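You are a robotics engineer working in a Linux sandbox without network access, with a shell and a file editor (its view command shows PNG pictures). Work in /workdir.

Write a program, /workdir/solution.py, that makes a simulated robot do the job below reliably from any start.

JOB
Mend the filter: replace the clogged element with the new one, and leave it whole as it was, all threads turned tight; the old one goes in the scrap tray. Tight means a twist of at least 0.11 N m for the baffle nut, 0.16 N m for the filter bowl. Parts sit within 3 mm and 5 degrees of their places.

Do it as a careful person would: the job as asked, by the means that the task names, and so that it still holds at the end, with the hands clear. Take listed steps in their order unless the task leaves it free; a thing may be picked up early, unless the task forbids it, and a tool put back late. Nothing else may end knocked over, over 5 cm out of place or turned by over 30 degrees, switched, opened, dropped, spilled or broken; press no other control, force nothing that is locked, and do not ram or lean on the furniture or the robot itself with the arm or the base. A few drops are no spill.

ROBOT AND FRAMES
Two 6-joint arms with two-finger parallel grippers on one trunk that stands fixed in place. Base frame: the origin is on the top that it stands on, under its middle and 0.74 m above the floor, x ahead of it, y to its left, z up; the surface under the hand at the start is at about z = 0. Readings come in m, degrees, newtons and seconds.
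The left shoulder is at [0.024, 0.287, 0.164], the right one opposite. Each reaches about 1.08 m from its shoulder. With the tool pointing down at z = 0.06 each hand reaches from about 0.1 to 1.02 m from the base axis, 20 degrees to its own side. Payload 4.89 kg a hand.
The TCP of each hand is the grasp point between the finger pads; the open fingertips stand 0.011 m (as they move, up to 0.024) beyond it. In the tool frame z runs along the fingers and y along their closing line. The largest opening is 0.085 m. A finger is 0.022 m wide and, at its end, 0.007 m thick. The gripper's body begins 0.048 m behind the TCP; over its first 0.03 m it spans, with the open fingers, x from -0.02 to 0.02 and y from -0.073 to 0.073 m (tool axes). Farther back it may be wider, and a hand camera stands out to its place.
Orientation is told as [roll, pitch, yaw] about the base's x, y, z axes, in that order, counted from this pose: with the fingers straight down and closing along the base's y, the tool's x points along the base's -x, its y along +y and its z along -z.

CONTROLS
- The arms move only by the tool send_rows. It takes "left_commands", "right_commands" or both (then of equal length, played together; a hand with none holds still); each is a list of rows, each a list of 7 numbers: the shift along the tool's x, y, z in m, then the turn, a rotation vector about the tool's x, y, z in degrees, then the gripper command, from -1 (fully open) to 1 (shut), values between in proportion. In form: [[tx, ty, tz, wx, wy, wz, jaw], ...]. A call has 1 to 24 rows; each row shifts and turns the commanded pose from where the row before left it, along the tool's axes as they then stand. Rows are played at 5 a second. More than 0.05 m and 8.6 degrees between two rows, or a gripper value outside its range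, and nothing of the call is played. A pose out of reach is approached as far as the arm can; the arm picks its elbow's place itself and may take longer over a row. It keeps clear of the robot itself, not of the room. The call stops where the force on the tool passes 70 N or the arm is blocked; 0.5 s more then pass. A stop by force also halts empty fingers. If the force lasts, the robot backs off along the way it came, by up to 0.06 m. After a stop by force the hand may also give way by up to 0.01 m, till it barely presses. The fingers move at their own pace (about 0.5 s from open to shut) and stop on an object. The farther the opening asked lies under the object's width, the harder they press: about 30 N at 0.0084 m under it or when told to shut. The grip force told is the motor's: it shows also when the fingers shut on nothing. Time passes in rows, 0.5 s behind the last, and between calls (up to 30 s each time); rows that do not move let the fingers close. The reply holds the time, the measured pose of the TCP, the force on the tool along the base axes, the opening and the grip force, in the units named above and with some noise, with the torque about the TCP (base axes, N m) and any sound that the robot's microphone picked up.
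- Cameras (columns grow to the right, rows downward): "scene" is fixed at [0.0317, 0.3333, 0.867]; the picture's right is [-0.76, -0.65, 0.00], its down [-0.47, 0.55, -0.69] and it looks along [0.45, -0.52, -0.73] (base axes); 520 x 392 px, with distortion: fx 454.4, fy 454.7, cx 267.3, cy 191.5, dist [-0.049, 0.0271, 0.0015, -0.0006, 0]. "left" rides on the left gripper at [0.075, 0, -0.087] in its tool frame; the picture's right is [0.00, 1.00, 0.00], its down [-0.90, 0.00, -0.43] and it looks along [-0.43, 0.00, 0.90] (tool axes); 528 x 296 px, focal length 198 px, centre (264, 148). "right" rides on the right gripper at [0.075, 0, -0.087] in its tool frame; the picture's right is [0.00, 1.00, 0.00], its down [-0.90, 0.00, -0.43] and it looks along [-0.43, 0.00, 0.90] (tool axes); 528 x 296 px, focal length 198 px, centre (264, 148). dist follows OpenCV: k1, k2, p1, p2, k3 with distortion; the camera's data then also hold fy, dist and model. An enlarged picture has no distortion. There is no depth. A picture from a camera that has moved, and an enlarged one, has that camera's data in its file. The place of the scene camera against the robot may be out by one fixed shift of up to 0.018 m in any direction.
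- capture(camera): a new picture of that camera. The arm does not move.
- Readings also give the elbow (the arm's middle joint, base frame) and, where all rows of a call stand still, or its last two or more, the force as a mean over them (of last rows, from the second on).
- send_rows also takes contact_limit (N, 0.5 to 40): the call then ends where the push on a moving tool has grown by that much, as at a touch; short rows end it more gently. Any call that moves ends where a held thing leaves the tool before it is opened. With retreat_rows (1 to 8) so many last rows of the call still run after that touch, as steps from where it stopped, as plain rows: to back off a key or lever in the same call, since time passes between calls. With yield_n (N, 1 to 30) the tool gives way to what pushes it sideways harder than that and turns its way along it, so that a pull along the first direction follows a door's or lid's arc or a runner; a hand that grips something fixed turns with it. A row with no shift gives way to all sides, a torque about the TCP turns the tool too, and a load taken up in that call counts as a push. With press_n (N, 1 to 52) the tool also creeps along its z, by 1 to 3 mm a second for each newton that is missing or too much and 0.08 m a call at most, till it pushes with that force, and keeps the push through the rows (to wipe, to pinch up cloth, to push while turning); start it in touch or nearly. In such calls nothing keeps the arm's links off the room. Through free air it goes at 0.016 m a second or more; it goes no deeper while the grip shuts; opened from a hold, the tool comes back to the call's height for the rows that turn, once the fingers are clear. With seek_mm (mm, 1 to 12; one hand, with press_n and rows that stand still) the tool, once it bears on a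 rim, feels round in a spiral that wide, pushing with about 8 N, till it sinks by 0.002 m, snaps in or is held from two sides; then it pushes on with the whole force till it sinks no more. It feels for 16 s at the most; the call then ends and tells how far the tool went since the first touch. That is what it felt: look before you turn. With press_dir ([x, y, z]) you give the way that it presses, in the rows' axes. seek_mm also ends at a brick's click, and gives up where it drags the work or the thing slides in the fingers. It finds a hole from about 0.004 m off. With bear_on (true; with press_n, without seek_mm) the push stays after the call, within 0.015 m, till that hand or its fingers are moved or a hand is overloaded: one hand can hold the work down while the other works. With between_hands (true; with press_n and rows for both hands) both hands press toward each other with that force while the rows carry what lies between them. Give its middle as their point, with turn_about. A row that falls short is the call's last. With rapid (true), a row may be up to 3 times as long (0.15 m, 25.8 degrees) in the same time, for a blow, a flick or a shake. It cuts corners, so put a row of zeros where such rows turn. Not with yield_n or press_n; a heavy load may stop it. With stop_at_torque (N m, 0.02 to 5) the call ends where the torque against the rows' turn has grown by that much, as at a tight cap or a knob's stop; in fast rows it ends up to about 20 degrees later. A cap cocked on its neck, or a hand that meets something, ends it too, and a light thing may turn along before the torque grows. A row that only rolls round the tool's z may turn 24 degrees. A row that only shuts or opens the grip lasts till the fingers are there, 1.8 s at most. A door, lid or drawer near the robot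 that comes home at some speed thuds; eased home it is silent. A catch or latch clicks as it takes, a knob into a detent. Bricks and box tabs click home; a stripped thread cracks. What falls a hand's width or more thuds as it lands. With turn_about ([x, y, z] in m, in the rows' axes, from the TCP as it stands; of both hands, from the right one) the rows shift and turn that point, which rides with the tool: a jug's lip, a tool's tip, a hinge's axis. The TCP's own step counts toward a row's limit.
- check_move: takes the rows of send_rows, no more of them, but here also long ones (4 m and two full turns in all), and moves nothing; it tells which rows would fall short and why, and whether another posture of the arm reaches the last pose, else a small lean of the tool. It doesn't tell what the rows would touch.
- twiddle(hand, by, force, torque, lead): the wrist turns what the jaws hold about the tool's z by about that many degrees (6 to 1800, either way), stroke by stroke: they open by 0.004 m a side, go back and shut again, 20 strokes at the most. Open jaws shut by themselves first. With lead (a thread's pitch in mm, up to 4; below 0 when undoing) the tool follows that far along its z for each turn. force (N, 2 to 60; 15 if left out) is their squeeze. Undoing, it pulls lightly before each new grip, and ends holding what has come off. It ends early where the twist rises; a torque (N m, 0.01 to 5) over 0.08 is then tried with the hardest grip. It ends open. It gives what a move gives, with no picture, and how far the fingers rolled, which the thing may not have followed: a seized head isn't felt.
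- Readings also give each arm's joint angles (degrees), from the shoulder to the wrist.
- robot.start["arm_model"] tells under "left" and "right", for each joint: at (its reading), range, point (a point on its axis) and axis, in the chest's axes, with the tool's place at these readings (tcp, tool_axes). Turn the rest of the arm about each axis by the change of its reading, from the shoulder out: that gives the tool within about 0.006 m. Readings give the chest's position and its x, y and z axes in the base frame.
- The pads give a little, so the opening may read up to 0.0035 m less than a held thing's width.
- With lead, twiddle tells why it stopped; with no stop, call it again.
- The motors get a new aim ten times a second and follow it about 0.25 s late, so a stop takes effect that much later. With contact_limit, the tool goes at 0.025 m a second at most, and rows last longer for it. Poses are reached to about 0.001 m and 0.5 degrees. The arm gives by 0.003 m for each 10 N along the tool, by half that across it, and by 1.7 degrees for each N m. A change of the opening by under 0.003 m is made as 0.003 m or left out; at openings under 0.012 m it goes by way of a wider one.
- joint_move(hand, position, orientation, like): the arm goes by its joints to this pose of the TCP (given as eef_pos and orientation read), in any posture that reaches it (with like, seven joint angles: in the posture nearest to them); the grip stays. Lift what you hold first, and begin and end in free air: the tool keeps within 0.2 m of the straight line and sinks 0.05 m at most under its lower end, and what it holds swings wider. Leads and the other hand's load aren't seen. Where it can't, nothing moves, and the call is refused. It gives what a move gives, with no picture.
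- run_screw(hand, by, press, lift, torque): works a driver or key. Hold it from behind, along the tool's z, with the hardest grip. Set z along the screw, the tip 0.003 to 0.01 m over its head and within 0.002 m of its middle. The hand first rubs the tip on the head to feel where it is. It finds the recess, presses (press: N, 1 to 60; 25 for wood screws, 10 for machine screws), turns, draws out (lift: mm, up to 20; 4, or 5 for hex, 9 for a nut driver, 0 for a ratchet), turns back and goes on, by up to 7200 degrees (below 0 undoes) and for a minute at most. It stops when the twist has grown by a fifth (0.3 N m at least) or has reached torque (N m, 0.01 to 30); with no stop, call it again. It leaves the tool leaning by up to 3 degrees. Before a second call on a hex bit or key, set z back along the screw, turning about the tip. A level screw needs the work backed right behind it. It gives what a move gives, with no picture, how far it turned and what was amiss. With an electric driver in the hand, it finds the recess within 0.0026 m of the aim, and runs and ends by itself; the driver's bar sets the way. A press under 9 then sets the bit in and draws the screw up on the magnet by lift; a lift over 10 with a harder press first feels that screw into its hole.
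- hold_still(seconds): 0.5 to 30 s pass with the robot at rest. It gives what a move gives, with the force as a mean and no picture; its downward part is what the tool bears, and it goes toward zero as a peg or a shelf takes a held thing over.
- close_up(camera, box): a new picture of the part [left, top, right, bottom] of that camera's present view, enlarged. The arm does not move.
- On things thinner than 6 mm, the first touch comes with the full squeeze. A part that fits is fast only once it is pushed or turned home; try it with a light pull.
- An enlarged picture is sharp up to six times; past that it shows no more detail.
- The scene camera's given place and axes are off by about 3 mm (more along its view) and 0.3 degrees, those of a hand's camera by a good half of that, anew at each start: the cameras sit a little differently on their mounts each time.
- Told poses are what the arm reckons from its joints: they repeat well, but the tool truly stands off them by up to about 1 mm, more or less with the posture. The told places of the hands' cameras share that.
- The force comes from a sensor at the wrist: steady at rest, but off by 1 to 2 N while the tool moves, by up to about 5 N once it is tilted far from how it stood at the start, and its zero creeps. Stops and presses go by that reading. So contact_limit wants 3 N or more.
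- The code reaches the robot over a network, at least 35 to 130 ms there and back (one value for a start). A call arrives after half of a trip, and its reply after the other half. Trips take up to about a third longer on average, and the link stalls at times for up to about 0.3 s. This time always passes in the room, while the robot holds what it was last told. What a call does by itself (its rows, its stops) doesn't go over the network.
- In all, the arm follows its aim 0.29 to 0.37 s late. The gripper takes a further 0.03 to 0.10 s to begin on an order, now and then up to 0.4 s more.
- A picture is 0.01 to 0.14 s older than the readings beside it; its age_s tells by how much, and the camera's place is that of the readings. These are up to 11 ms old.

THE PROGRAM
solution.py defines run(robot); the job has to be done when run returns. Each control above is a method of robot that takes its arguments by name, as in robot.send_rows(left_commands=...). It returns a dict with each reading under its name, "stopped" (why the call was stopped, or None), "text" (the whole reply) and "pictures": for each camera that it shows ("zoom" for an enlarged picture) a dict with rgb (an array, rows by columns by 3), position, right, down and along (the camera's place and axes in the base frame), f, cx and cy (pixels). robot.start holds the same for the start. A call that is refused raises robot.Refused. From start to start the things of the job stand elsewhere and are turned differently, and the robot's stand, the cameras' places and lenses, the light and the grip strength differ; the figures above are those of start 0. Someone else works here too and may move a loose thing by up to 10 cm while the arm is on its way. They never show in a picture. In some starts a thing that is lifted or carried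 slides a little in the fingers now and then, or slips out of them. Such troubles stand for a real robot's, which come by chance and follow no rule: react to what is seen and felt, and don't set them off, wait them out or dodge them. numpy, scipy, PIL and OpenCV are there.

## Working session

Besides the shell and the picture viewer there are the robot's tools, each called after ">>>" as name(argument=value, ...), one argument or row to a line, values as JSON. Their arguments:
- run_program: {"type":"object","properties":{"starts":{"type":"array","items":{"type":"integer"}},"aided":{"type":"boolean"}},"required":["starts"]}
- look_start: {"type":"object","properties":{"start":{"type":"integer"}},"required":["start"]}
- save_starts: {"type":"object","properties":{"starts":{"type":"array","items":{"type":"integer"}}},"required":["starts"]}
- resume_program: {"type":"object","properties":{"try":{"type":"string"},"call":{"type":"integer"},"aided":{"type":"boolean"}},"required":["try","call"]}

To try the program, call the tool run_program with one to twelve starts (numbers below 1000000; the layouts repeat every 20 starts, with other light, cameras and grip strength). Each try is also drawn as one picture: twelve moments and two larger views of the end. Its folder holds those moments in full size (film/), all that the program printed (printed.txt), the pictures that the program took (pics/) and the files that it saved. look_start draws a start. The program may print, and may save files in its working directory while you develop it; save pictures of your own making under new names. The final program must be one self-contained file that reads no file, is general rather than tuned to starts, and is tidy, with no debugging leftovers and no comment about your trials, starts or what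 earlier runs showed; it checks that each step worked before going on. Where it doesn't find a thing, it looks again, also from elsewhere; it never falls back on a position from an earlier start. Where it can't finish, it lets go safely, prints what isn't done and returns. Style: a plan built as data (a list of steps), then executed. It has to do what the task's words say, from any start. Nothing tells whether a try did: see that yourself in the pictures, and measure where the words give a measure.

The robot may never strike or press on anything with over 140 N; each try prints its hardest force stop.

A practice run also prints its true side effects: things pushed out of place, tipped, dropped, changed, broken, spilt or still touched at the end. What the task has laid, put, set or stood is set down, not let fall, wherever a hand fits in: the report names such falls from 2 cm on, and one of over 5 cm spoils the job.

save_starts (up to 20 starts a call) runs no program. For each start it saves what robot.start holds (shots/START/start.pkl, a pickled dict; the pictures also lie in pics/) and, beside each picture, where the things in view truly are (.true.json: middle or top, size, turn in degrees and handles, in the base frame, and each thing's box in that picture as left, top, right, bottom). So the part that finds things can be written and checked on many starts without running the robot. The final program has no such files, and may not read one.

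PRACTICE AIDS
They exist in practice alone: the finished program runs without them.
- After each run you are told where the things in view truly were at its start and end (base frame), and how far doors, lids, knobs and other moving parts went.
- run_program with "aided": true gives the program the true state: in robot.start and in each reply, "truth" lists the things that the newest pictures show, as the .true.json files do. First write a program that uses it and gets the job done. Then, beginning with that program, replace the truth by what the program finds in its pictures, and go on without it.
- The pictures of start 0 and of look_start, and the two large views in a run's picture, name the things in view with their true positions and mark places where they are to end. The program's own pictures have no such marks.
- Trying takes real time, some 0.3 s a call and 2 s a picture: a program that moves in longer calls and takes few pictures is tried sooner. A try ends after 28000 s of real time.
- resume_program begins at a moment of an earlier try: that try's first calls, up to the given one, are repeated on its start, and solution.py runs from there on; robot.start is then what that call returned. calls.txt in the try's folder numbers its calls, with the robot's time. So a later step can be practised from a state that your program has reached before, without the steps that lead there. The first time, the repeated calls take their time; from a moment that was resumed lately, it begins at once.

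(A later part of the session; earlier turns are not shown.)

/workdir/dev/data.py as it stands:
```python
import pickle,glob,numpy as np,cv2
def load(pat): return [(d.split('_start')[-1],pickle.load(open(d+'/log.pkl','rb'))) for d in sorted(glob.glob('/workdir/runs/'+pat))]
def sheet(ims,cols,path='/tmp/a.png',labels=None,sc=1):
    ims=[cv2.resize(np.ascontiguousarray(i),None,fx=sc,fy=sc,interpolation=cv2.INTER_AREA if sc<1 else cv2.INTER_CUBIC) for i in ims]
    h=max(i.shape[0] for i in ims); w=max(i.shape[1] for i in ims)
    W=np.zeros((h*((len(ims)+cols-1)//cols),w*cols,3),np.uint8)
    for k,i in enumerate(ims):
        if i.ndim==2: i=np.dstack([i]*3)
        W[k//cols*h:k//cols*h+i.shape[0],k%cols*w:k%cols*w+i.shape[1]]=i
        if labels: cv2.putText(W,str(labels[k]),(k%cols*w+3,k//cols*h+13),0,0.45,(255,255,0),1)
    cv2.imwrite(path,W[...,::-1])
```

```bash
cd /workdir && sed -n 920,1360p solution.py
```

```text
        part.settle(middle, -axis if part.snaps and axis @ part.axis < 0 else axis)

    def find(self, part):
        """Look the table over for the part, with the hand turned anew each time. It may have fallen into the guard."""
        guard = self.parts["guard"]
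        for turn in (0, 45, -45, 0, 20):
            self.hand.open_to(part.opening)
            self.search(part, self.survey(turn))
            guard_stands = part is not guard and guard.set_down and guard.middle is not None
            if guard_stands and (turn == 45 if part.middle is None else apart(part.middle, guard.middle) < 0.02):
                self.table.block(guard.middle)
                self.shift(guard)
            elif part.middle is not None:
                return
        raise Trouble(f"the {part.name} is nowhere to be seen")

    def confirm(self, part):
        """Check from close by that the part is still there, and correct its place."""
        view = self.hand.look(part.middle, 0.015 + np.hypot(part.shape.radius, part.shape.height / 2))
        if self.on_stud(part):
            middle, axis, agreement = self.on_axis(part, [view])
        else:
            middle, axis, agreement = match(
                part, [view], [(part.middle, part.axis)], grid(span(0.008, 0.002), span(0.008, 0.002), [0]),
                [0.003, 0.003, 0, 0, 0.1 * (45 < tilt_of(part.axis) < 135)])
        if agreement < SURE - 0.05:
            self.false_leads.append(part.middle)
            raise Astray
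        part.settle(middle, axis)

    # ---- taking a part

    def check_hold(self):
        if self.held and not self.hand.holding:
            self.held = None
            raise Astray

    def carried(self, pose):
        """The middle and the axis of the held part with the hand in this pose."""
        return placed(self.load[0][None], pose)[0], axes_of(pose) @ self.load[1]

    def measure_load(self):
        """See how the part lies between the pads. Tells whether that could be made out."""
        part, tool = self.held, axes_of(self.hand.pose)
        view = self.hand.look(self.carried(self.hand.pose)[0], 0.012 + max(part.shape.radius, part.shape.height / 2))
        self.check_hold()
        middle, axis = self.carried(self.hand.pose)
        best = match(part, [view], [(middle, axis)], grid(span(0.003, 0.001), span(0.002, 0.001), [0]) @ tool.T,
                     [0.002, 0.002, 0.0003, 0.002, 0.002])
        if best[2] < 0.6:
            poses = [(middle, turned(tool[:, 1] * np.radians(angle)) @ axis) for angle in span(24, 3)]
            shifts = grid(span(0.008, 0.001), [0], np.arange(-0.006, 0.021, 0.002)) @ tool.T
            slid = match(part, [view], poses, shifts, [0.002] * 3 + [0.05] * 2, tries=3)
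            best = slid if slid[2] > best[2] + 0.15 else best
        if best[2] > SURE:
            self.load = ((best[0] - self.hand.pose[:3]) @ tool, best[1] @ tool)
        return best[2] > SURE

    def held_square(self):
        """Whether the part sits along the fingers and in the middle of the pads."""
        part, seen = self.held, self.measure_load()
        middle, axis = self.load
        return (seen and abs(middle[0]) < (0.0013 if part.pitch else 0.0025) and axis[2] < -0.9
                and abs(middle[2] - (PAD + part.hold - part.shape.height / 2)) < 0.004
                and abs(axis[0]) * part.shape.height < 0.003)

    def grips(self, part):
        """(cost, pose, opening) of the ways to take the part. The nearer the fingers point along its axis, the
        cheaper. A lying part may also be taken off its middle, or by its ends."""
        tilt, heading = tilt_of(part.axis), np.degrees(np.arctan2(part.axis[1], part.axis[0]))
        height, lying = part.shape.height, MOST_LEAN < tilt < 180 - MOST_LEAN
        yaws = span(180, 15) if part.upright or tilt > 170 else heading + span(180, 180)
        leans = [*span(MOST_LEAN, 15), *([tilt, -tilt] if 0 < tilt < MOST_LEAN else [])]
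        shifts = [0, -0.25 * height, 0.2 * height] if lying else [(part.hold - height / 2) * (tilt < 90)]
        ways = [(yaw, lean, shift, part.opening) for yaw in yaws for lean in leans for shift in shifts]
        if lying and not part.pitch:
            ways += [(heading + turn, lean, 0, height + SLACK) for turn in (-90, 90) for lean in span(MOST_LEAN, 45)]
        for yaw, lean, shift, opening in [(0, 0, shifts[0], part.opening)] if self.on_stud(part) else ways:
            pad = part.middle + shift * part.axis
            fingers = axes_of(pose_of(pad, yaw, lean))[:, 2]
            lowest = part.bottom + 0.0045 + 0.011 * (abs(fingers[2]) + np.hypot(fingers[0], fingers[1]))
            along = abs(fingers @ part.axis) if part.reversible else -fingers @ part.axis
            askew = np.degrees(np.arccos(min(along, 1)))
            cost = 0.15 * askew + 0.01 * abs(lean) + 0.002 * abs(yaw) + 200 * abs(shift) * lying
            yield cost, pose_of(at_height(pad, max(pad[2], lowest)) - PAD * fingers, yaw, lean), opening

    def over(self, part, pose):
        """How far over a pose the open fingers are clear of the part."""
        return part.top + 0.02 - placed(finger_points(part.opening), pose)[:, 2].min()

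    def nudge(self, part):
        """Push the part a little way into the open with the shut fingers."""
        surface, heights, options = part.shape.surface(part.middle, part.axis), self.obstacles(part), []
        for heading in span(150, 30):
            way = direction(90, heading)
            ahead = self.table.crowding(heights, surface[::23] + 0.025 * way)
            for z in np.linspace(part.bottom + 0.006, part.top - 0.008, 4):
                back = np.max((part.middle - surface[surface[:, 2] > z - 0.003]) @ way)
                tip = at_height(part.middle - (back + 0.015) * way, z)
                options.append((0.3 * ahead + 50 * z, pose_of(raised(tip, fingertip(0)), heading), 0.0))
        pose, _ = self.approach(options, part, lambda pose: self.over(part, pose) + 0.01)
        self.hand.shut()
        above = self.hand.aim
        if not self.hand.feel(pose[2], 6):
            self.hand.move(pose + [*0.03 * direction(90, pose[5]), 0, 0, 0], step=0.002, contact_limit=8)
        self.hand.move(at_height(pose, self.hand.aim[2]), above, step=0.01)

    def close_on(self, part):
        """Go down round the part and shut the fingers. Tells whether they hold it, and it alone."""
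        pose, opening = self.approach(self.grips(part), part, lambda grip: self.over(part, grip))
        self.hand.open_to(opening)
        for looks in range(5):
            before = part.middle
            if not self.in_place(part):
                self.confirm(part)
            pose[:2] += (part.middle - before)[:2]
            self.hand.centre(raised(pose, self.over(part, pose)))
            if looks and apart(part.middle, before) < 0.001:
                break
        else:
            return False
        if self.hand.feel(pose[2], 6):
            return False
        self.hand.centre(pose)
        self.hand.shut()
        return self.hand.holding and self.hand.opening < opening - SLACK + 0.001

    def pick_up(self, part):
        """Take the part and lift it free. If that fails twice where it lies, shift it."""
        if self.held:
            return
        balked = sum(apart(place, part.middle) < 0.01 for place in self.balks)
        self.balks.append(part.middle)
        if balked % 3 == 2 and not self.on_stud(part):
            self.nudge(part)
            raise Astray
        if not self.close_on(part):
            self.draw_back(part)
            raise Astray
        self.held, part.tight, part.set_down, tool = part, False, False, axes_of(self.hand.pose)
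        self.load = ((part.middle - self.hand.pose[:3]) @ tool * [1, 0, 1], part.axis @ tool)
        if part.pitch and self.on_stud(part):
            self.unscrew(part)
        elif self.hand.feel(self.hand.aim[2] + 0.015, 35 if part.snaps else 15):
            self.check_hold()
            self.draw_back(part)
            raise Astray
        part.middle, self.balks = None, []

    def unscrew(self, part):
        """Turn the held part off its thread, until it follows a light pull."""
        to_go = 360 * part.turns + 45
        for rounds in range(8):
            start = pose_of(at_height(self.filter.middle, self.hand.pose[2]), self.hand.pose[5])
            if rounds or not self.in_place(part):
                stuck = self.hand.feel(start[2] + 0.006, 8)
                self.check_hold()
                if not stuck:
                    return
            self.hand.move(start, step=0.003)
            rolled, _ = self.hand.twiddle(-np.clip(to_go, 240, 1800), force=30, lead=-1000 * part.pitch)
            to_go -= rolled
            if not self.hand.holding:
                self.hand.centre(pose_of(at_height(self.filter.middle, self.hand.pose[2]), self.hand.pose[5]))
                self.hand.shut()
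        raise Trouble(f"the {part.name} doesn't come off")

    # ---- putting a part down

    def draw_back(self, part):
        """Open the hand and draw it up off the part."""
        self.held = None
        self.hand.open_to(max(part.opening, self.hand.opening + SLACK * self.hand.holding))
        self.hand.move(raised(self.hand.aim, max(self.over(part, self.hand.aim), 0.02)), step=0.015)

    def set_downs(self, spots, floor):
        """(cost, pose, opening) of the ways to put the held part on the (cost, spot) options, as upright as the
        hand can. Where that isn't upright, there has to be room for the leaning grip that comes next."""
        axis = self.load[1]
        axis = -axis if self.held.reversible and axis[2] > 0 else axis
        askew = np.degrees(np.arctan2(axis[0], -axis[2])) * (abs(axis[1]) < 0.7)
        rest = next(rest for rest in self.held.rests + (180,) if abs(askew) - rest < MOST_LEAN + 25)
        lean = np.clip(askew - np.sign(askew) * rest, -MOST_LEAN, MOST_LEAN) * (abs(askew) > 5)
        costs, poses, regrips = [], [], []
        for yaw in span(180, 30):
            pose = pose_of((0, 0, 0), yaw, lean)
            lowest = placed(self.fingers(self.hand.opening), pose)[:, 2].min()
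            x, y, _ = axes_of(pose) @ axis
            for cost, spot in spots:
                costs.append(cost + 0.002 * abs(yaw))
                poses.append(pose_of(at_height(spot - self.carried(pose)[0], floor - lowest), yaw, lean))
                regrips.append(pose_of(at_height(spot, 0.03), np.degrees(np.arctan2(y, x)), MOST_LEAN))
        if rest > 0 or abs(axis[1]) > 0.7:
            costs = costs + 0.5 * self.table.crowding(self.obstacles(self.held), self.hand.body(np.array(regrips)))
        return [(cost, pose, self.hand.opening + SLACK) for cost, pose in zip(costs, poses)]

    def lower(self, pose, leeway=0.015):
        """Lower the held part till it bears, and leave it there. Tells whether it came down where it should."""
        part, clear = self.held, self.hand.aim
        touched = self.hand.feel(pose[2] - leeway, 4)
        self.check_hold()
        if not touched or self.hand.pose[2] > pose[2] + leeway:
            self.hand.move(clear, step=0.012)
            self.check_hold()
            return False
        middle, axis = self.carried(self.hand.pose)
        if abs(axis[2]) > 0.87:
            floor = TRAY_FLOOR * (self.inside_tray(middle) > 0)
            middle, axis = at_height(middle, floor + part.shape.height / 2), UP * np.sign(axis[2])
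        part.settle(middle, axis)
        part.set_down = True
        self.draw_back(part)
        self.confirm(part)
        return True

    def free_spots(self):
        """(cost, spot) of the roomiest places in easy reach, near the filter but away from tall things."""
        heights, cells = self.obstacles(self.held), self.table.cells
        room = self.table.room(heights > 0) - self.held.shape.radius
        headroom = self.table.room(heights > self.table.TALL)
        from_filter = apart(cells, self.filter.middle)
        from_arms = np.minimum(*(apart(cells, shoulder) for shoulder in SHOULDERS.values()))
        cost = (60 * np.maximum(0.042 - room, 0) + 15 * np.maximum(0.15 - headroom, 0)
                + 30 * np.maximum(0.35 - from_arms, 0) + 30 * np.maximum(apart(cells, SHOULDERS["right"]) - 0.7, 0)
                + 1.5 * (from_filter + apart(cells, self.hand.aim)))
        cost[(room < 0.01) | (from_filter < 0.11) | (np.abs(cells[..., 1]) > 0.28)] = np.inf
        spots = []
        while len(spots) < 6 and np.isfinite(cost.min()):
            spots.append((cost.min(), cells[np.unravel_index(cost.argmin(), cost.shape)]))
            cost[apart(cells, spots[-1][1]) < 0.04] = np.inf
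        if not spots:
            raise Trouble(f"there is no room for the {self.held.name}")
        return spots

    def park(self):
        """Stand the held part on a free spot of the table."""
        for leeway in (0.015, 0.015, 0.05):
            self.measure_load()
            pose, _ = self.approach(self.set_downs(self.free_spots(), 0.0), self.held, lambda _: leeway + 0.015)
            if self.lower(pose, leeway):
                return
            self.table.block(pose)

    def slide_on(self, part):
        """Lower the held part over the stud till it bears. Tells whether it got as far as it should."""
        above = self.hand.aim
        bears = part.seat + part.pitch * part.turns + self.load[0][2] + part.shape.height / 2
        for depth in (0.008, -0.006):
            self.hand.centre(at_height(above, self.hand.aim[2]))
            touched = self.hand.feel(bears + depth, 4)
            if touched and self.hand.holding and self.hand.pose[2] > bears + 0.004 and not part.pitch:
                self.hand.stay(4, press_n=5, seek_mm=2)
                self.hand.aim = self.hand.pose
                touched = self.hand.feel(bears + depth, 4)
            self.check_hold()
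            if touched:
                break
        if touched and abs(self.hand.pose[2] - bears) < 0.004 and (not part.pitch or self.held_square()):
            return True
        self.hand.move(above, step=0.006)
        self.check_hold()
        return False

    def tighten(self, part):
        """Turn the part down its thread. Tells whether the twist was reached, and not before the thread's end."""
        turned_by, full = 0, 360 * part.turns
        for _ in range(8):
            rolled, stop = self.hand.twiddle(np.clip(full + 540 - turned_by, 90, 1800), force=15,
                                             lead=1000 * part.pitch, torque=part.torque)
            turned_by += rolled
            if "torque asked for" in stop or turned_by > full + 500:
                break
        return "torque asked for" in stop and turned_by > full - 240

    def snap_home(self, part):
        """Push the guard's rim down with a fingertip on each side of the bowl, and listen for the snap."""
        width = 2 * BOWL.radius + 0.002
        rim = pose_of(at_height(self.filter.middle, part.top + fingertip(width)), self.hand.aim[5])
        self.hand.open_to(width)
        self.hand.centre(raised(rim, 0.015))
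        self.hand.move(raised(rim, -0.01), step=0.002, contact_limit=25)
        self.draw_back(part)
        part.tight = self.hand.sounds.rfind("snap") > self.hand.sounds.rfind("pop")
        return part.tight

    def take_back(self, part):
        """The guard's ends look alike. If it doesn't snap home it is upside down, and is set aside as such."""
        self.pick_up(part)
        self.load = (self.load[0], -self.load[1])
        self.park()

    def yaw_as_it_was(self, part):
        """The yaw of the hand at which the held part looks as it did at the start."""
        if not part.snaps:
            return 0.0
        middle, _ = self.carried(self.hand.pose)
        heading = window_heading([self.hand.look(middle, 0.04)], middle)
        return (self.hand.pose[5] + self.windows - heading + 30) % 60 - 30

    def windows_as_they_were(self, part):
        heading = window_heading(self.all_round(self.filter.middle), part.middle)
        return abs((self.windows - heading + 30) % 60 - 30) < 3

    # ---- the steps

    def look_round(self, part):
        self.rest(self.idle_hand)
        for turn in (0, 45, -45):
            views = self.survey(turn)
            if self.filter.middle is None:
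                self.find_filter(views)
            if self.filter.middle is not None and self.tray is not None:
                return self.search(part, views)
        raise Trouble("the filter or the scrap tray is nowhere to be seen")

    def take_off(self, part):
        self.pick_up(part)
        self.park()

    def scrap(self, part):
        self.pick_up(part)
        self.measure_load()
        if abs(self.load[1][2]) < 0.9:
            return self.park()
        middle = at_height(self.tray.mean(axis=0), 0.0)
        spots = [(20 * apart(spot, middle), spot) for spot in middle + grid(span(0.03, 0.015), span(0.03, 0.015), [0])
                 if self.inside_tray(spot) > 0.03]
        try:
            pose, _ = self.approach(self.set_downs(spots, TRAY_FLOOR), part, lambda _: 0.045)
        except OutOfReach:
            self.park()
            return self.by_left_hand(Job.scrap, Job.scrapped, part)
        view = self.hand.look()
        floor = at_height(pose, TRAY_FLOOR)[:3] + [0.028 * direction(90, heading) for heading in range(0, 360, 10)]
        red = sample(view.mask(RED), view.project(floor[view.shows(floor, behind_too=True)]))
        if red.sum() < 0.6 * len(red) or not self.lower(pose):
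            self.park()
            self.survey()

    def put_on(self, part):
        self.pick_up(part)
        if not self.held_square():
            return self.park()
        stack = self.obstacles(part)[apart(self.table.cells, self.filter.middle) < 0.02].max()
        yaw = self.yaw_as_it_was(part)
        offset = self.carried(pose_of((0, 0, 0), yaw))[0]
        height = stack + 0.018 + part.shape.height / 2 - offset[2]
        above = at_height(self.filter.middle if part.pitch else self.filter.middle - offset, height)
        if not self.travel(pose_of(above, yaw)):
            raise Trouble("the filter is out of reach")
        if not (self.held_square() and self.slide_on(part)):
            return self.park()
        part.tight = self.tighten(part) if part.pitch else True
        part.settle(at_height(self.filter.middle, part.seat + part.shape.height / 2), UP)
        self.draw_back(part)
        if part.snaps and not any(self.snap_home(part) for _ in range(3)):
            return self.take_back(part)
        self.confirm(part)
        if part.snaps and len(self.goes) < 6 and not self.windows_as_they_were(part):
            self.take_off(part)

    def change_hands(self):
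        self.travel(LOOKOUTS[1])
        self.rest(self.hand)
        self.hand, self.idle_hand = self.idle_hand, self.hand

    def shift(self, part):
        """Put a part down somewhere else."""
        part.set_down = False
        self.carry_out(Job.take_off, Job.shifted, part)

    def by_left_hand(self, action, goal, part):
        """Have the left hand do what is beyond the right one's reach."""
        if self.hand.side == "left":
            raise Trouble(f"neither hand can get there with the {part.name}")
        self.change_hands()
        known = self.parts["bowl" if part.snaps else "guard"]
        if known.middle is not None:
            self.calibrate(known, known.middle, self.close_ups(known, known.middle), 0.0005)
        part.middle, part.set_down = None, False
        self.carry_out(action, goal, part)
        self.change_hands()

    def carry_out(self, action, goal, part):
        """Work at a step until its goal holds, finding the part anew whenever it has gone astray."""
        self.false_leads, self.balks, self.goes = [], [], []
        for _ in range(24):
            try:
                if part.middle is None and not self.held and self.filter.middle is not None:
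                    self.find(part)
                if not self.held and goal(self, part):
                    return
                action(self, part)
            except Astray:
                part.middle = None
            except OutOfReach:
                if self.held:
                    raise
                self.by_left_hand(Job.take_off, Job.shifted, part)
        raise Trouble(f"it keeps going wrong with the {part.name}")

    def clear_away(self):
        """Put down whatever is still held, and raise the hand."""
        try:
            if self.held:
                self.park()
        except (Trouble, self.hand.robot.Refused):
            pass
        if self.hand.holding:
            self.hand.feel(0.0, 4)
        self.hand.open_to(min(self.hand.opening + 0.02, WIDEST))
        self.hand.move(at_height(self.hand.aim, max(self.hand.aim[2], 0.3)))


PLAN = [
    ("find the filter, the scrap tray and the new element", Job.look_round, Job.located, "new element"),
    ("lift the guard off", Job.take_off, Job.set_aside, "guard"),
    ("unscrew the bowl", Job.take_off, Job.set_aside, "bowl"),
    ("unscrew the baffle nut", Job.take_off, Job.set_aside, "nut"),
    ("put the clogged element in the scrap tray", Job.scrap, Job.scrapped, "old element"),
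    ("fit the new element", Job.put_on, Job.fitted, "new element"),
    ("screw the baffle nut on tight", Job.put_on, Job.fitted, "nut"),
    ("screw the bowl on tight", Job.put_on, Job.fitted, "bowl"),
    ("put the guard back", Job.put_on, Job.fitted, "guard"),
]


def run(robot):
    job, steps = Job(robot), list(PLAN)
    try:
        while steps:
            _, action, goal, name = steps[0]
            job.carry_out(action, goal, job.parts[name])
            steps.pop(0)
        print("The filter is mended.")
    except (Trouble, robot.Refused) as reason:
        print(f"Stopped: {reason}. Not done: {'; '.join(step[0] for step in steps)}.")
    finally:
        job.clear_away()
```

```bash
cd /workdir && ls runs/043_start187 runs/043_start187/film; cat runs/043_start187/printed.txt | tail -20; cat dev/ends.py
```

```text
runs/043_start187:
calls.txt
film
film.png
log.pkl
pics
printed.txt
solution.py
table.pkl
trace.txt

runs/043_start187/film:
00_0s.png
01_18s.png
02_46s.png
03_69s.png
04_87s.png
05_115s.png
06_233s.png
07_435s.png
08_510s.png
09_633s.png
10_836s.png
11_942s.png
The filter is mended.
import cv2,glob,sys,numpy as np
from data import sheet
ims=[]
for d in sorted(glob.glob('/workdir/runs/'+sys.argv[1]+'_start*')):
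    f=sorted(glob.glob(d+'/pics/*.png'))[-1]
    im=cv2.imread(d+'/film.png')[620:980,640:1280,::-1].copy()
    im=cv2.resize(im,(528,296)); cv2.putText(im,d[-3:],(5,285),0,0.9,(255,255,255),2); ims.append(im)
sheet(ims,3)
```

View /workdir/runs/043_start187/film.png

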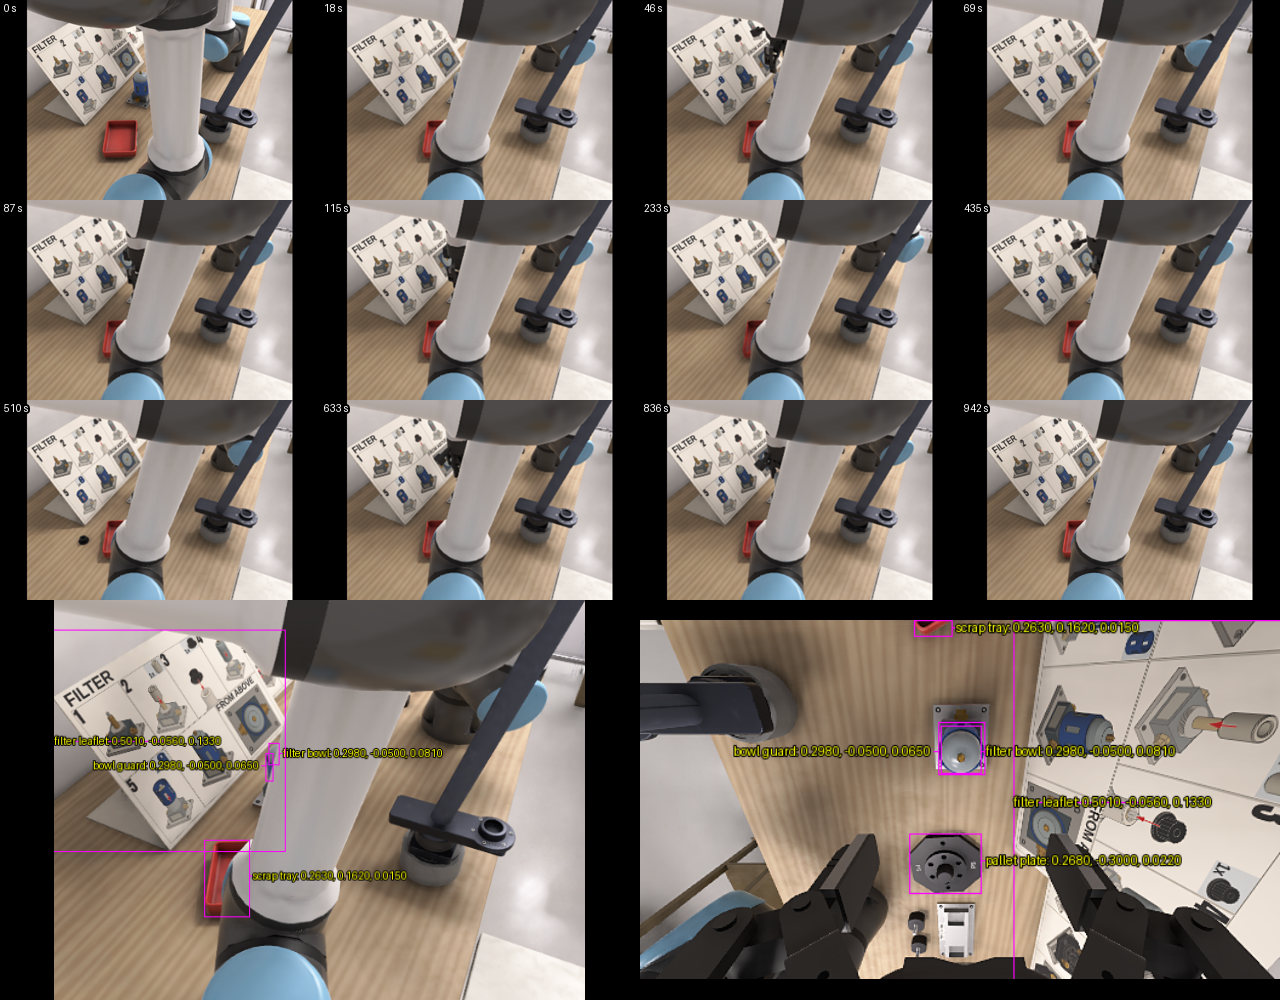

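```bash
cd /workdir && grep -n "old element" runs/043_start187/trace.txt | tail -12; md5sum solution.py; cp solution.py dev/final_candidate.py
```

```text
51: 454.9  carry_out scrap scrapped old element
52: 454.9   pick_up old element
c9bf174736f53f1beb84f1befee1055c  solution.py
```

>>> run_program(
  starts=[231,232,233,234,235,236,238,239,237,220,223,228],
)

```text
start 231: the program ran to its end; ended at 1045 s after 376 calls; force stops 0; side effects: none; picture: runs/044_start231/film.png
truly, at the start (base frame, m): new element middle [0.238, -0.071, 0.018], turned 97.0 degrees; filter bowl middle [0.348, 0.0, 0.081], turned -90.0 degrees; bowl guard middle [0.348, 0.0, 0.065], turned -90.0 degrees; scrap tray top [0.381, 0.191, 0.004], turned -87.0 degrees; filter leaflet middle [0.577, 0.05, 0.133], turned -81.0 degrees; scrap tray middle [0.381, 0.191, 0.015], turned -87.0 degrees; pallet leaflet middle [0.627, -0.45, 0.133], turned -90.0 degrees; pallet plate middle [0.318, -0.25, 0.022], turned -86.0 degrees
truly, at the end (base frame, m): filter bowl middle [0.348, 0.0, 0.081], turned -56.0 degrees; bowl guard middle [0.348, 0.0, 0.065], turned -90.0 degrees; clogged element middle [0.379, 0.184, 0.022], turned -90.0 degrees; scrap tray top [0.381, 0.191, 0.004], turned -87.0 degrees; filter leaflet middle [0.577, 0.05, 0.133], turned -81.0 degrees; scrap tray middle [0.381, 0.191, 0.015], turned -87.0 degrees; pallet plate middle [0.318, -0.25, 0.022], turned -86.0 degrees
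The filter is mended.

start 232: the program ran to its end; ended at 1071 s after 385 calls; force stops 0; side effects: none; picture: runs/044_start232/film.png
truly, at the start (base frame, m): new element middle [0.235, -0.092, 0.018], turned 55.0 degrees; filter bowl middle [0.348, 0.0, 0.081], turned -90.0 degrees; bowl guard middle [0.348, 0.0, 0.065], turned -90.0 degrees; scrap tray top [0.259, 0.171, 0.004], turned -102.0 degrees; pallet leaflet middle [0.627, -0.45, 0.133], turned -90.0 degrees; pallet plate middle [0.318, -0.25, 0.022], turned -86.0 degrees; filter leaflet middle [0.577, 0.102, 0.133], turned -89.0 degrees
truly, at the end (base frame, m): filter bowl middle [0.348, 0.0, 0.081], turned -169.0 degrees; bowl guard middle [0.348, 0.0, 0.065], turned -90.0 degrees; clogged element middle [0.261, 0.164, 0.022], turned -90.0 degrees; scrap tray top [0.259, 0.171, 0.004], turned -102.0 degrees; filter leaflet middle [0.577, 0.102, 0.133], turned -89.0 degrees; scrap tray middle [0.259, 0.171, 0.015], turned -102.0 degrees; pallet plate middle [0.318, -0.25, 0.022], turned -86.0 degrees
The filter is mended.

start 233: the program ran to its end; ended at 944 s after 342 calls; force stops 0; side effects: none; picture: runs/044_start233/film.png
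truly, at the start (base frame, m): new element middle [0.277, -0.137, 0.018], turned 135.0 degrees; filter bowl middle [0.298, -0.05, 0.081], turned -90.0 degrees; bowl guard middle [0.298, -0.05, 0.065], turned -90.0 degrees; scrap tray top [0.267, 0.105, 0.004], turned -109.0 degrees; filter leaflet middle [0.499, 0.076, 0.133], turned -95.0 degrees; pallet leaflet middle [0.577, -0.5, 0.133], turned -90.0 degrees; pallet plate middle [0.268, -0.3, 0.022], turned -86.0 degrees; scrap tray middle [0.267, 0.105, 0.015], turned -109.0 degrees
truly, at the end (base frame, m): filter bowl middle [0.298, -0.05, 0.081], turned -87.0 degrees; bowl guard middle [0.298, -0.05, 0.065], turned -89.0 degrees; clogged element middle [0.266, 0.101, 0.022], turned -90.0 degrees; scrap tray top [0.267, 0.105, 0.004], turned -109.0 degrees; filter leaflet middle [0.499, 0.076, 0.133], turned -95.0 degrees; scrap tray middle [0.267, 0.105, 0.015], turned -109.0 degrees; pallet plate middle [0.268, -0.3, 0.022], turned -86.0 degrees
The filter is mended.

start 234: the program ran to its end; ended at 1169 s after 450 calls; force stops 0; side effects: none; picture: runs/044_start234/film.png
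truly, at the start (base frame, m): new element middle [0.235, -0.14, 0.018], turned -164.0 degrees; filter bowl middle [0.298, 0.0, 0.081], turned -90.0 degrees; bowl guard middle [0.298, 0.0, 0.065], turned -90.0 degrees; filter leaflet middle [0.525, 0.113, 0.133], turned -75.0 degrees; pallet leaflet middle [0.577, -0.45, 0.133], turned -90.0 degrees; pallet plate middle [0.268, -0.25, 0.022], turned -86.0 degrees
truly, at the end (base frame, m): filter bowl middle [0.298, 0.0, 0.081], turned -89.0 degrees; bowl guard middle [0.298, 0.0, 0.065], turned -91.0 degrees; clogged element middle [0.187, 0.135, 0.022], turned -133.0 degrees; scrap tray top [0.188, 0.131, 0.004], turned -129.0 degrees; filter leaflet middle [0.525, 0.113, 0.133], turned -75.0 degrees; scrap tray middle [0.188, 0.131, 0.015], turned -129.0 degrees; pallet plate middle [0.268, -0.25, 0.022], turned -86.0 degrees
The filter is mended.

start 235: the program ran to its end; ended at 1105 s after 467 calls; force stops 0; side effects: none; picture: runs/044_start235/film.png
truly, at the start (base frame, m): new element middle [0.391, -0.226, 0.018], turned 39.0 degrees; filter bowl middle [0.348, -0.15, 0.081], turned -90.0 degrees; bowl guard middle [0.348, -0.15, 0.065], turned -90.0 degrees; scrap tray top [0.181, -0.114, 0.004], turned 65.0 degrees; pallet leaflet middle [0.627, -0.6, 0.133], turned -90.0 degrees; filter leaflet middle [0.633, -0.07, 0.133], turned -91.0 degrees; pallet plate middle [0.318, -0.4, 0.022], turned -86.0 degrees; pallet foot middle [0.248, -0.56, 0.021], turned -90.0 degrees; pallet foot middle [0.248, -0.64, 0.021], turned -90.0 degrees; scrap tray middle [0.181, -0.114, 0.015], turned 65.0 degrees; pad holder middle [0.358, -0.79, 0.007], turned -90.0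 degrees
truly, at the end (base frame, m): new element middle [0.348, -0.15, 0.063], turned 45.0 degrees; filter bowl middle [0.348, -0.15, 0.081], turned -80.0 degrees; bowl guard middle [0.348, -0.15, 0.065], turned -91.0 degrees; clogged element middle [0.181, -0.113, 0.022], turned -90.0 degrees; scrap tray top [0.181, -0.114, 0.004], turned 65.0 degrees; scrap tray middle [0.181, -0.114, 0.015], turned 65.0 degrees; filter leaflet middle [0.633, -0.07, 0.133], turned -91.0 degrees; pallet plate middle [0.318, -0.4, 0.022], turned -86.0 degrees
The filter is mended.

start 236: the program ran to its end; ended at 988 s after 373 calls; force stops 0; side effects: none; picture: runs/044_start236/film.png
truly, at the start (base frame, m): new element middle [0.195, -0.09, 0.018], turned 132.0 degrees; filter bowl middle [0.298, -0.1, 0.081], turned -90.0 degrees; bowl guard middle [0.298, -0.1, 0.065], turned -90.0 degrees; scrap tray top [0.198, 0.086, 0.004], turned -88.0 degrees; filter leaflet middle [0.55, 0.022, 0.133], turned -92.0 degrees; pallet leaflet middle [0.576, -0.55, 0.133], turned -90.0 degrees; scrap tray middle [0.198, 0.086, 0.015], turned -88.0 degrees; pallet plate middle [0.268, -0.35, 0.022], turned -86.0 degrees
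truly, at the end (base frame, m): filter bowl middle [0.298, -0.1, 0.081], turned -175.0 degrees; bowl guard middle [0.298, -0.1, 0.065], turned -90.0 degrees; clogged element middle [0.201, 0.085, 0.022], turned -90.0 degrees; scrap tray top [0.198, 0.086, 0.004], turned -88.0 degrees; filter leaflet middle [0.55, 0.022, 0.133], turned -92.0 degrees; scrap tray middle [0.198, 0.086, 0.015], turned -88.0 degrees; pallet plate middle [0.268, -0.35, 0.022], turned -86.0 degrees
The filter is mended.

start 238: the program ran to its end; ended at 1098 s after 438 calls; force stops 0; side effects: none; picture: runs/044_start238/film.png
truly, at the start (base frame, m): new element middle [0.218, -0.151, 0.018], turned -13.0 degrees; filter bowl middle [0.298, -0.05, 0.081], turned -90.0 degrees; bowl guard middle [0.298, -0.05, 0.065], turned -90.0 degrees; scrap tray top [0.307, 0.105, 0.004], turned -61.0 degrees; filter leaflet middle [0.532, -0.039, 0.133], turned -98.0 degrees; scrap tray middle [0.307, 0.105, 0.015], turned -61.0 degrees; pallet leaflet middle [0.576, -0.5, 0.133], turned -90.0 degrees
truly, at the end (base frame, m): filter bowl middle [0.298, -0.05, 0.081], turned -86.0 degrees; bowl guard middle [0.298, -0.05, 0.065], turned -150.0 degrees; clogged element middle [0.305, 0.104, 0.022], turned -60.0 degrees; scrap tray top [0.307, 0.105, 0.004], turned -61.0 degrees; filter leaflet middle [0.532, -0.039, 0.133], turned -98.0 degrees; scrap tray middle [0.307, 0.105, 0.015], turned -61.0 degrees; pallet plate middle [0.268, -0.3, 0.022], turned -86.0 degrees
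The filter is mended.

start 239: the program ran to its end; ended at 1206 s after 526 calls; force stops 0; side effects: none; picture: runs/044_start239/film.png
truly, at the start (base frame, m): new element middle [0.212, 0.021, 0.018], turned 83.0 degrees; filter bowl middle [0.348, 0.0, 0.081], turned -90.0 degrees; bowl guard middle [0.348, 0.0, 0.065], turned -90.0 degrees; scrap tray top [0.309, 0.18, 0.004], turned -58.0 degrees; pallet leaflet middle [0.627, -0.45, 0.133], turned -90.0 degrees; filter leaflet middle [0.552, 0.028, 0.133], turned -91.0 degrees; scrap tray middle [0.309, 0.18, 0.015], turned -58.0 degrees; pallet plate middle [0.318, -0.25, 0.022], turned -86.0 degrees
truly, at the end (base frame, m): filter bowl middle [0.348, 0.0, 0.081], turned 46.0 degrees; bowl guard middle [0.348, 0.0, 0.065], turned -90.0 degrees; clogged element middle [0.31, 0.18, 0.022], turned -60.0 degrees; scrap tray top [0.309, 0.18, 0.004], turned -58.0 degrees; filter leaflet middle [0.552, 0.028, 0.133], turned -91.0 degrees; scrap tray middle [0.309, 0.18, 0.015], turned -58.0 degrees; pallet plate middle [0.318, -0.25, 0.022], turned -86.0 degrees
The filter is mended.

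start 237: the program ran to its end; ended at 1099 s after 414 calls; force stops 0; side effects: none; picture: runs/044_start237/film.png
truly, at the start (base frame, m): new element middle [0.216, -0.192, 0.018], turned -71.0 degrees; filter bowl middle [0.248, -0.1, 0.081], turned -90.0 degrees; bowl guard middle [0.248, -0.1, 0.065], turned -90.0 degrees; scrap tray top [0.103, -0.17, 0.004], turned 92.0 degrees; pallet leaflet middle [0.526, -0.55, 0.133], turned -90.0 degrees; filter leaflet middle [0.47, -0.089, 0.133], turned -100.0 degrees; pad holder middle [0.258, -0.74, 0.007], turned -90.0 degrees; pallet plate middle [0.218, -0.35, 0.022], turned -86.0 degrees
truly, at the end (base frame, m): new element middle [0.248, -0.1, 0.063], turned 3.0 degrees; filter bowl middle [0.248, -0.1, 0.081], turned -60.0 degrees; bowl guard middle [0.248, -0.1, 0.065], turned 31.0 degrees; clogged element middle [0.108, -0.155, 0.022], turned -90.0 degrees; scrap tray top [0.103, -0.17, 0.004], turned 92.0 degrees; filter leaflet middle [0.47, -0.089, 0.133], turned -100.0 degrees; scrap tray middle [0.103, -0.17, 0.015], turned 92.0 degrees; pallet plate middle [0.218, -0.35, 0.022], turned -86.0 degrees
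The filter is mended.

start 220: the program ran to its end; ended at 1026 s after 387 calls; force stops 0; side effects: none; picture: runs/044_start220/film.png
truly, at the start (base frame, m): new element middle [0.287, -0.059, 0.018], turned -81.0 degrees; filter bowl middle [0.348, -0.1, 0.081], turned -90.0 degrees; bowl guard middle [0.348, -0.1, 0.065], turned -90.0 degrees; scrap tray top [0.335, 0.103, 0.004], turned -90.0 degrees; filter leaflet middle [0.588, -0.074, 0.133], turned -94.0 degrees; scrap tray middle [0.335, 0.103, 0.015], turned -90.0 degrees; pallet plate middle [0.318, -0.35, 0.022], turned -86.0 degrees; pallet leaflet middle [0.627, -0.55, 0.133], turned -90.0 degrees
truly, at the end (base frame, m): filter bowl middle [0.348, -0.1, 0.081], turned -85.0 degrees; bowl guard middle [0.348, -0.1, 0.065], turned -90.0 degrees; clogged element middle [0.336, 0.103, 0.022], turned -90.0 degrees; scrap tray top [0.335, 0.103, 0.004], turned -90.0 degrees; filter leaflet middle [0.588, -0.074, 0.133], turned -94.0 degrees; scrap tray middle [0.335, 0.103, 0.015], turned -90.0 degrees; pallet plate middle [0.318, -0.35, 0.022], turned -86.0 degrees
The filter is mended.

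start 223: the program ran to its end; ended at 1017 s after 359 calls; force stops 0; side effects: none; picture: runs/044_start223/film.png
truly, at the start (base frame, m): new element middle [0.369, -0.033, 0.018], turned 80.0 degrees; filter bowl middle [0.348, 0.05, 0.081], turned -90.0 degrees; bowl guard middle [0.348, 0.05, 0.065], turned -90.0 degrees; scrap tray top [0.314, 0.211, 0.004], turned -118.0 degrees; filter leaflet middle [0.586, 0.132, 0.133], turned -89.0 degrees; scrap tray middle [0.314, 0.211, 0.015], turned -118.0 degrees; pallet leaflet middle [0.627, -0.4, 0.133], turned -90.0 degrees
truly, at the end (base frame, m): new element middle [0.348, 0.05, 0.063], turned 169.0 degrees; filter bowl middle [0.348, 0.05, 0.081], turned -80.0 degrees; bowl guard middle [0.348, 0.05, 0.065], turned -90.0 degrees; clogged element middle [0.312, 0.204, 0.022], turned -120.0 degrees; scrap tray top [0.314, 0.212, 0.004], turned -118.0 degrees; filter leaflet middle [0.586, 0.132, 0.133], turned -89.0 degrees; scrap tray middle [0.314, 0.212, 0.015], turned -118.0 degrees; pallet plate middle [0.318, -0.2, 0.022], turned -86.0 degrees
The filter is mended.

start 228: the program ran to its end; ended at 1001 s after 361 calls; force stops 0; side effects: none; picture: runs/044_start228/film.png
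truly, at the start (base frame, m): new element middle [0.322, 0.015, 0.018], turned 64.0 degrees; filter bowl middle [0.298, -0.05, 0.081], turned -90.0 degrees; bowl guard middle [0.298, -0.05, 0.065], turned -90.0 degrees; scrap tray top [0.144, 0.053, 0.004], turned -101.0 degrees; filter leaflet middle [0.521, -0.009, 0.133], turned -99.0 degrees; pallet leaflet middle [0.576, -0.5, 0.133], turned -90.0 degrees; pallet plate middle [0.268, -0.3, 0.022], turned -86.0 degrees
truly, at the end (base frame, m): new element middle [0.298, -0.05, 0.063], turned -11.0 degrees; filter bowl middle [0.298, -0.05, 0.081], turned -142.0 degrees; bowl guard middle [0.298, -0.05, 0.065], turned -91.0 degrees; clogged element middle [0.145, 0.054, 0.022], turned -120.0 degrees; scrap tray top [0.144, 0.053, 0.004], turned -101.0 degrees; filter leaflet middle [0.521, -0.009, 0.133], turned -99.0 degrees; scrap tray middle [0.144, 0.053, 0.015], turned -101.0 degrees; pallet plate middle [0.268, -0.3, 0.022], turned -86.0 degrees
The filter is mended.
```

```bash
cd /workdir/dev && python ends.py 044; head -30 ../runs/044_start238/calls.txt | cut -c1-220; for d in ../runs/044_*; do echo $d $(grep -c twiddle $d/calls.txt); done
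```

```text
1 2.9 s send_rows
2 3.0 s check_move
3 4.6 s send_rows
4 5.5 s send_rows
5 6.6 s hold_still
6 6.7 s close_up
7 6.8 s check_move
8 8.3 s send_rows
9 9.3 s send_rows
10 10.3 s hold_still
11 10.4 s close_up
12 10.5 s check_move
13 12.1 s send_rows
14 13.2 s hold_still
15 13.2 s close_up
16 13.3 s check_move
17 16.9 s send_rows
18 18.0 s hold_still
19 18.1 s close_up
20 18.2 s check_move
21 22.5 s send_rows
22 23.6 s hold_still
23 23.7 s close_up
24 23.8 s check_move
25 27.3 s send_rows
26 28.4 s hold_still
27 28.5 s close_up
28 28.6 s check_move
29 32.5 s send_rows
30 33.6 s hold_still
../runs/044_start220 10
../runs/044_start223 11
../runs/044_start228 11
../runs/044_start231 12
../runs/044_start232 10
../runs/044_start233 10
../runs/044_start234 10
../runs/044_start235 10
../runs/044_start236 11
../runs/044_start237 11
../runs/044_start238 10
../runs/044_start239 11
```

View /tmp/a.png

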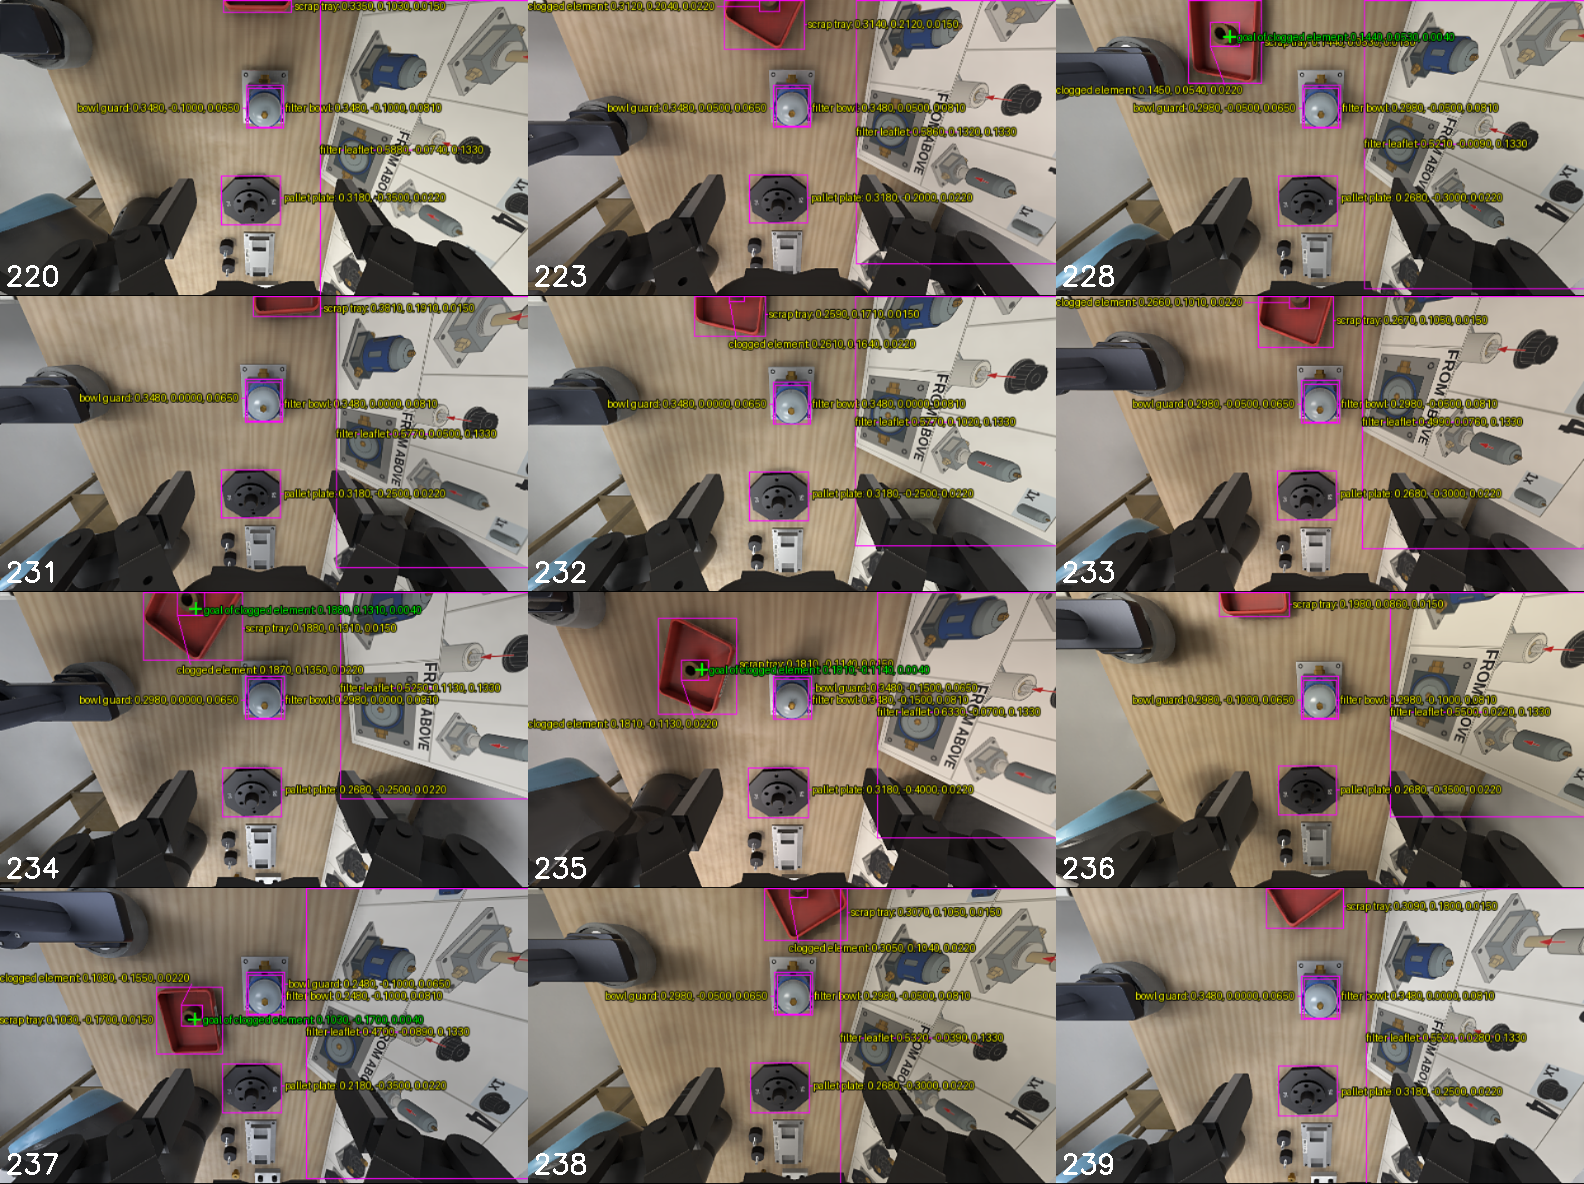

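```bash
cd /workdir/dev && for s in 220 223 228 231 232 233 234 235 236 237 238 239; do echo $s $(ls ../runs/044_start$s/pics/*.png | wc -l); done; ls ../runs/044_start239/pics | head -8; cat ../runs/044_start239/pics/$(ls ../runs/044_start239/pics | grep json | tail -1); grep -n "def sheet" -A12 data.py
```

```text
220 64
223 53
228 53
231 53
232 64
233 53
234 69
235 75
236 58
237 70
238 69
239 86
000_left.json
000_left.png
000_right.json
000_right.png
000_scene.json
000_scene.png
006_zoom.json
006_zoom.png
{"position": [0.3477, 0.0743, 0.2464], "right": [1.0, -0.0007, -0.003], "down": [0.0007, -0.9048, 0.426], "along": [-0.003, -0.426, -0.9048], "f": 483.5, "cx": 260.3, "cy": 154.1, "age_s": 0.037}3:def sheet(ims,cols,path='/tmp/a.png',labels=None,sc=1):
4-    ims=[cv2.resize(np.ascontiguousarray(i),None,fx=sc,fy=sc,interpolation=cv2.INTER_AREA if sc<1 else cv2.INTER_CUBIC) for i in ims]
5-    h=max(i.shape[0] for i in ims); w=max(i.shape[1] for i in ims)
6-    W=np.zeros((h*((len(ims)+cols-1)//cols),w*cols,3),np.uint8)
7-    for k,i in enumerate(ims):
8-        if i.ndim==2: i=np.dstack([i]*3)
9-        W[k//cols*h:k//cols*h+i.shape[0],k%cols*w:k%cols*w+i.shape[1]]=i
10-        if labels: cv2.putText(W,str(labels[k]),(k%cols*w+3,k//cols*h+13),0,0.45,(255,255,0),1)
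11-    cv2.imwrite(path,W[...,::-1])
```

```bash
cd /workdir/dev && cat > allpics.py <<'E'
import cv2,glob,sys,os
from data import sheet
run,s=sys.argv[1:3]
fs=sorted(glob.glob(f'/workdir/runs/{run}_start{s}/pics/*zoom.png'))[int(sys.argv[3]) if len(sys.argv)>3 else 14:]
ims=[cv2.resize(cv2.imread(f)[...,::-1],(220,124),interpolation=cv2.INTER_AREA) for f in fs]
sheet(ims,8,path=f'/tmp/p{s}.png',labels=[os.path.basename(f)[:3] for f in fs])
E
for s in 220 232 234 235 236 237 238 239; do python allpics.py 044 $s; done
```

```text
(no output)
```

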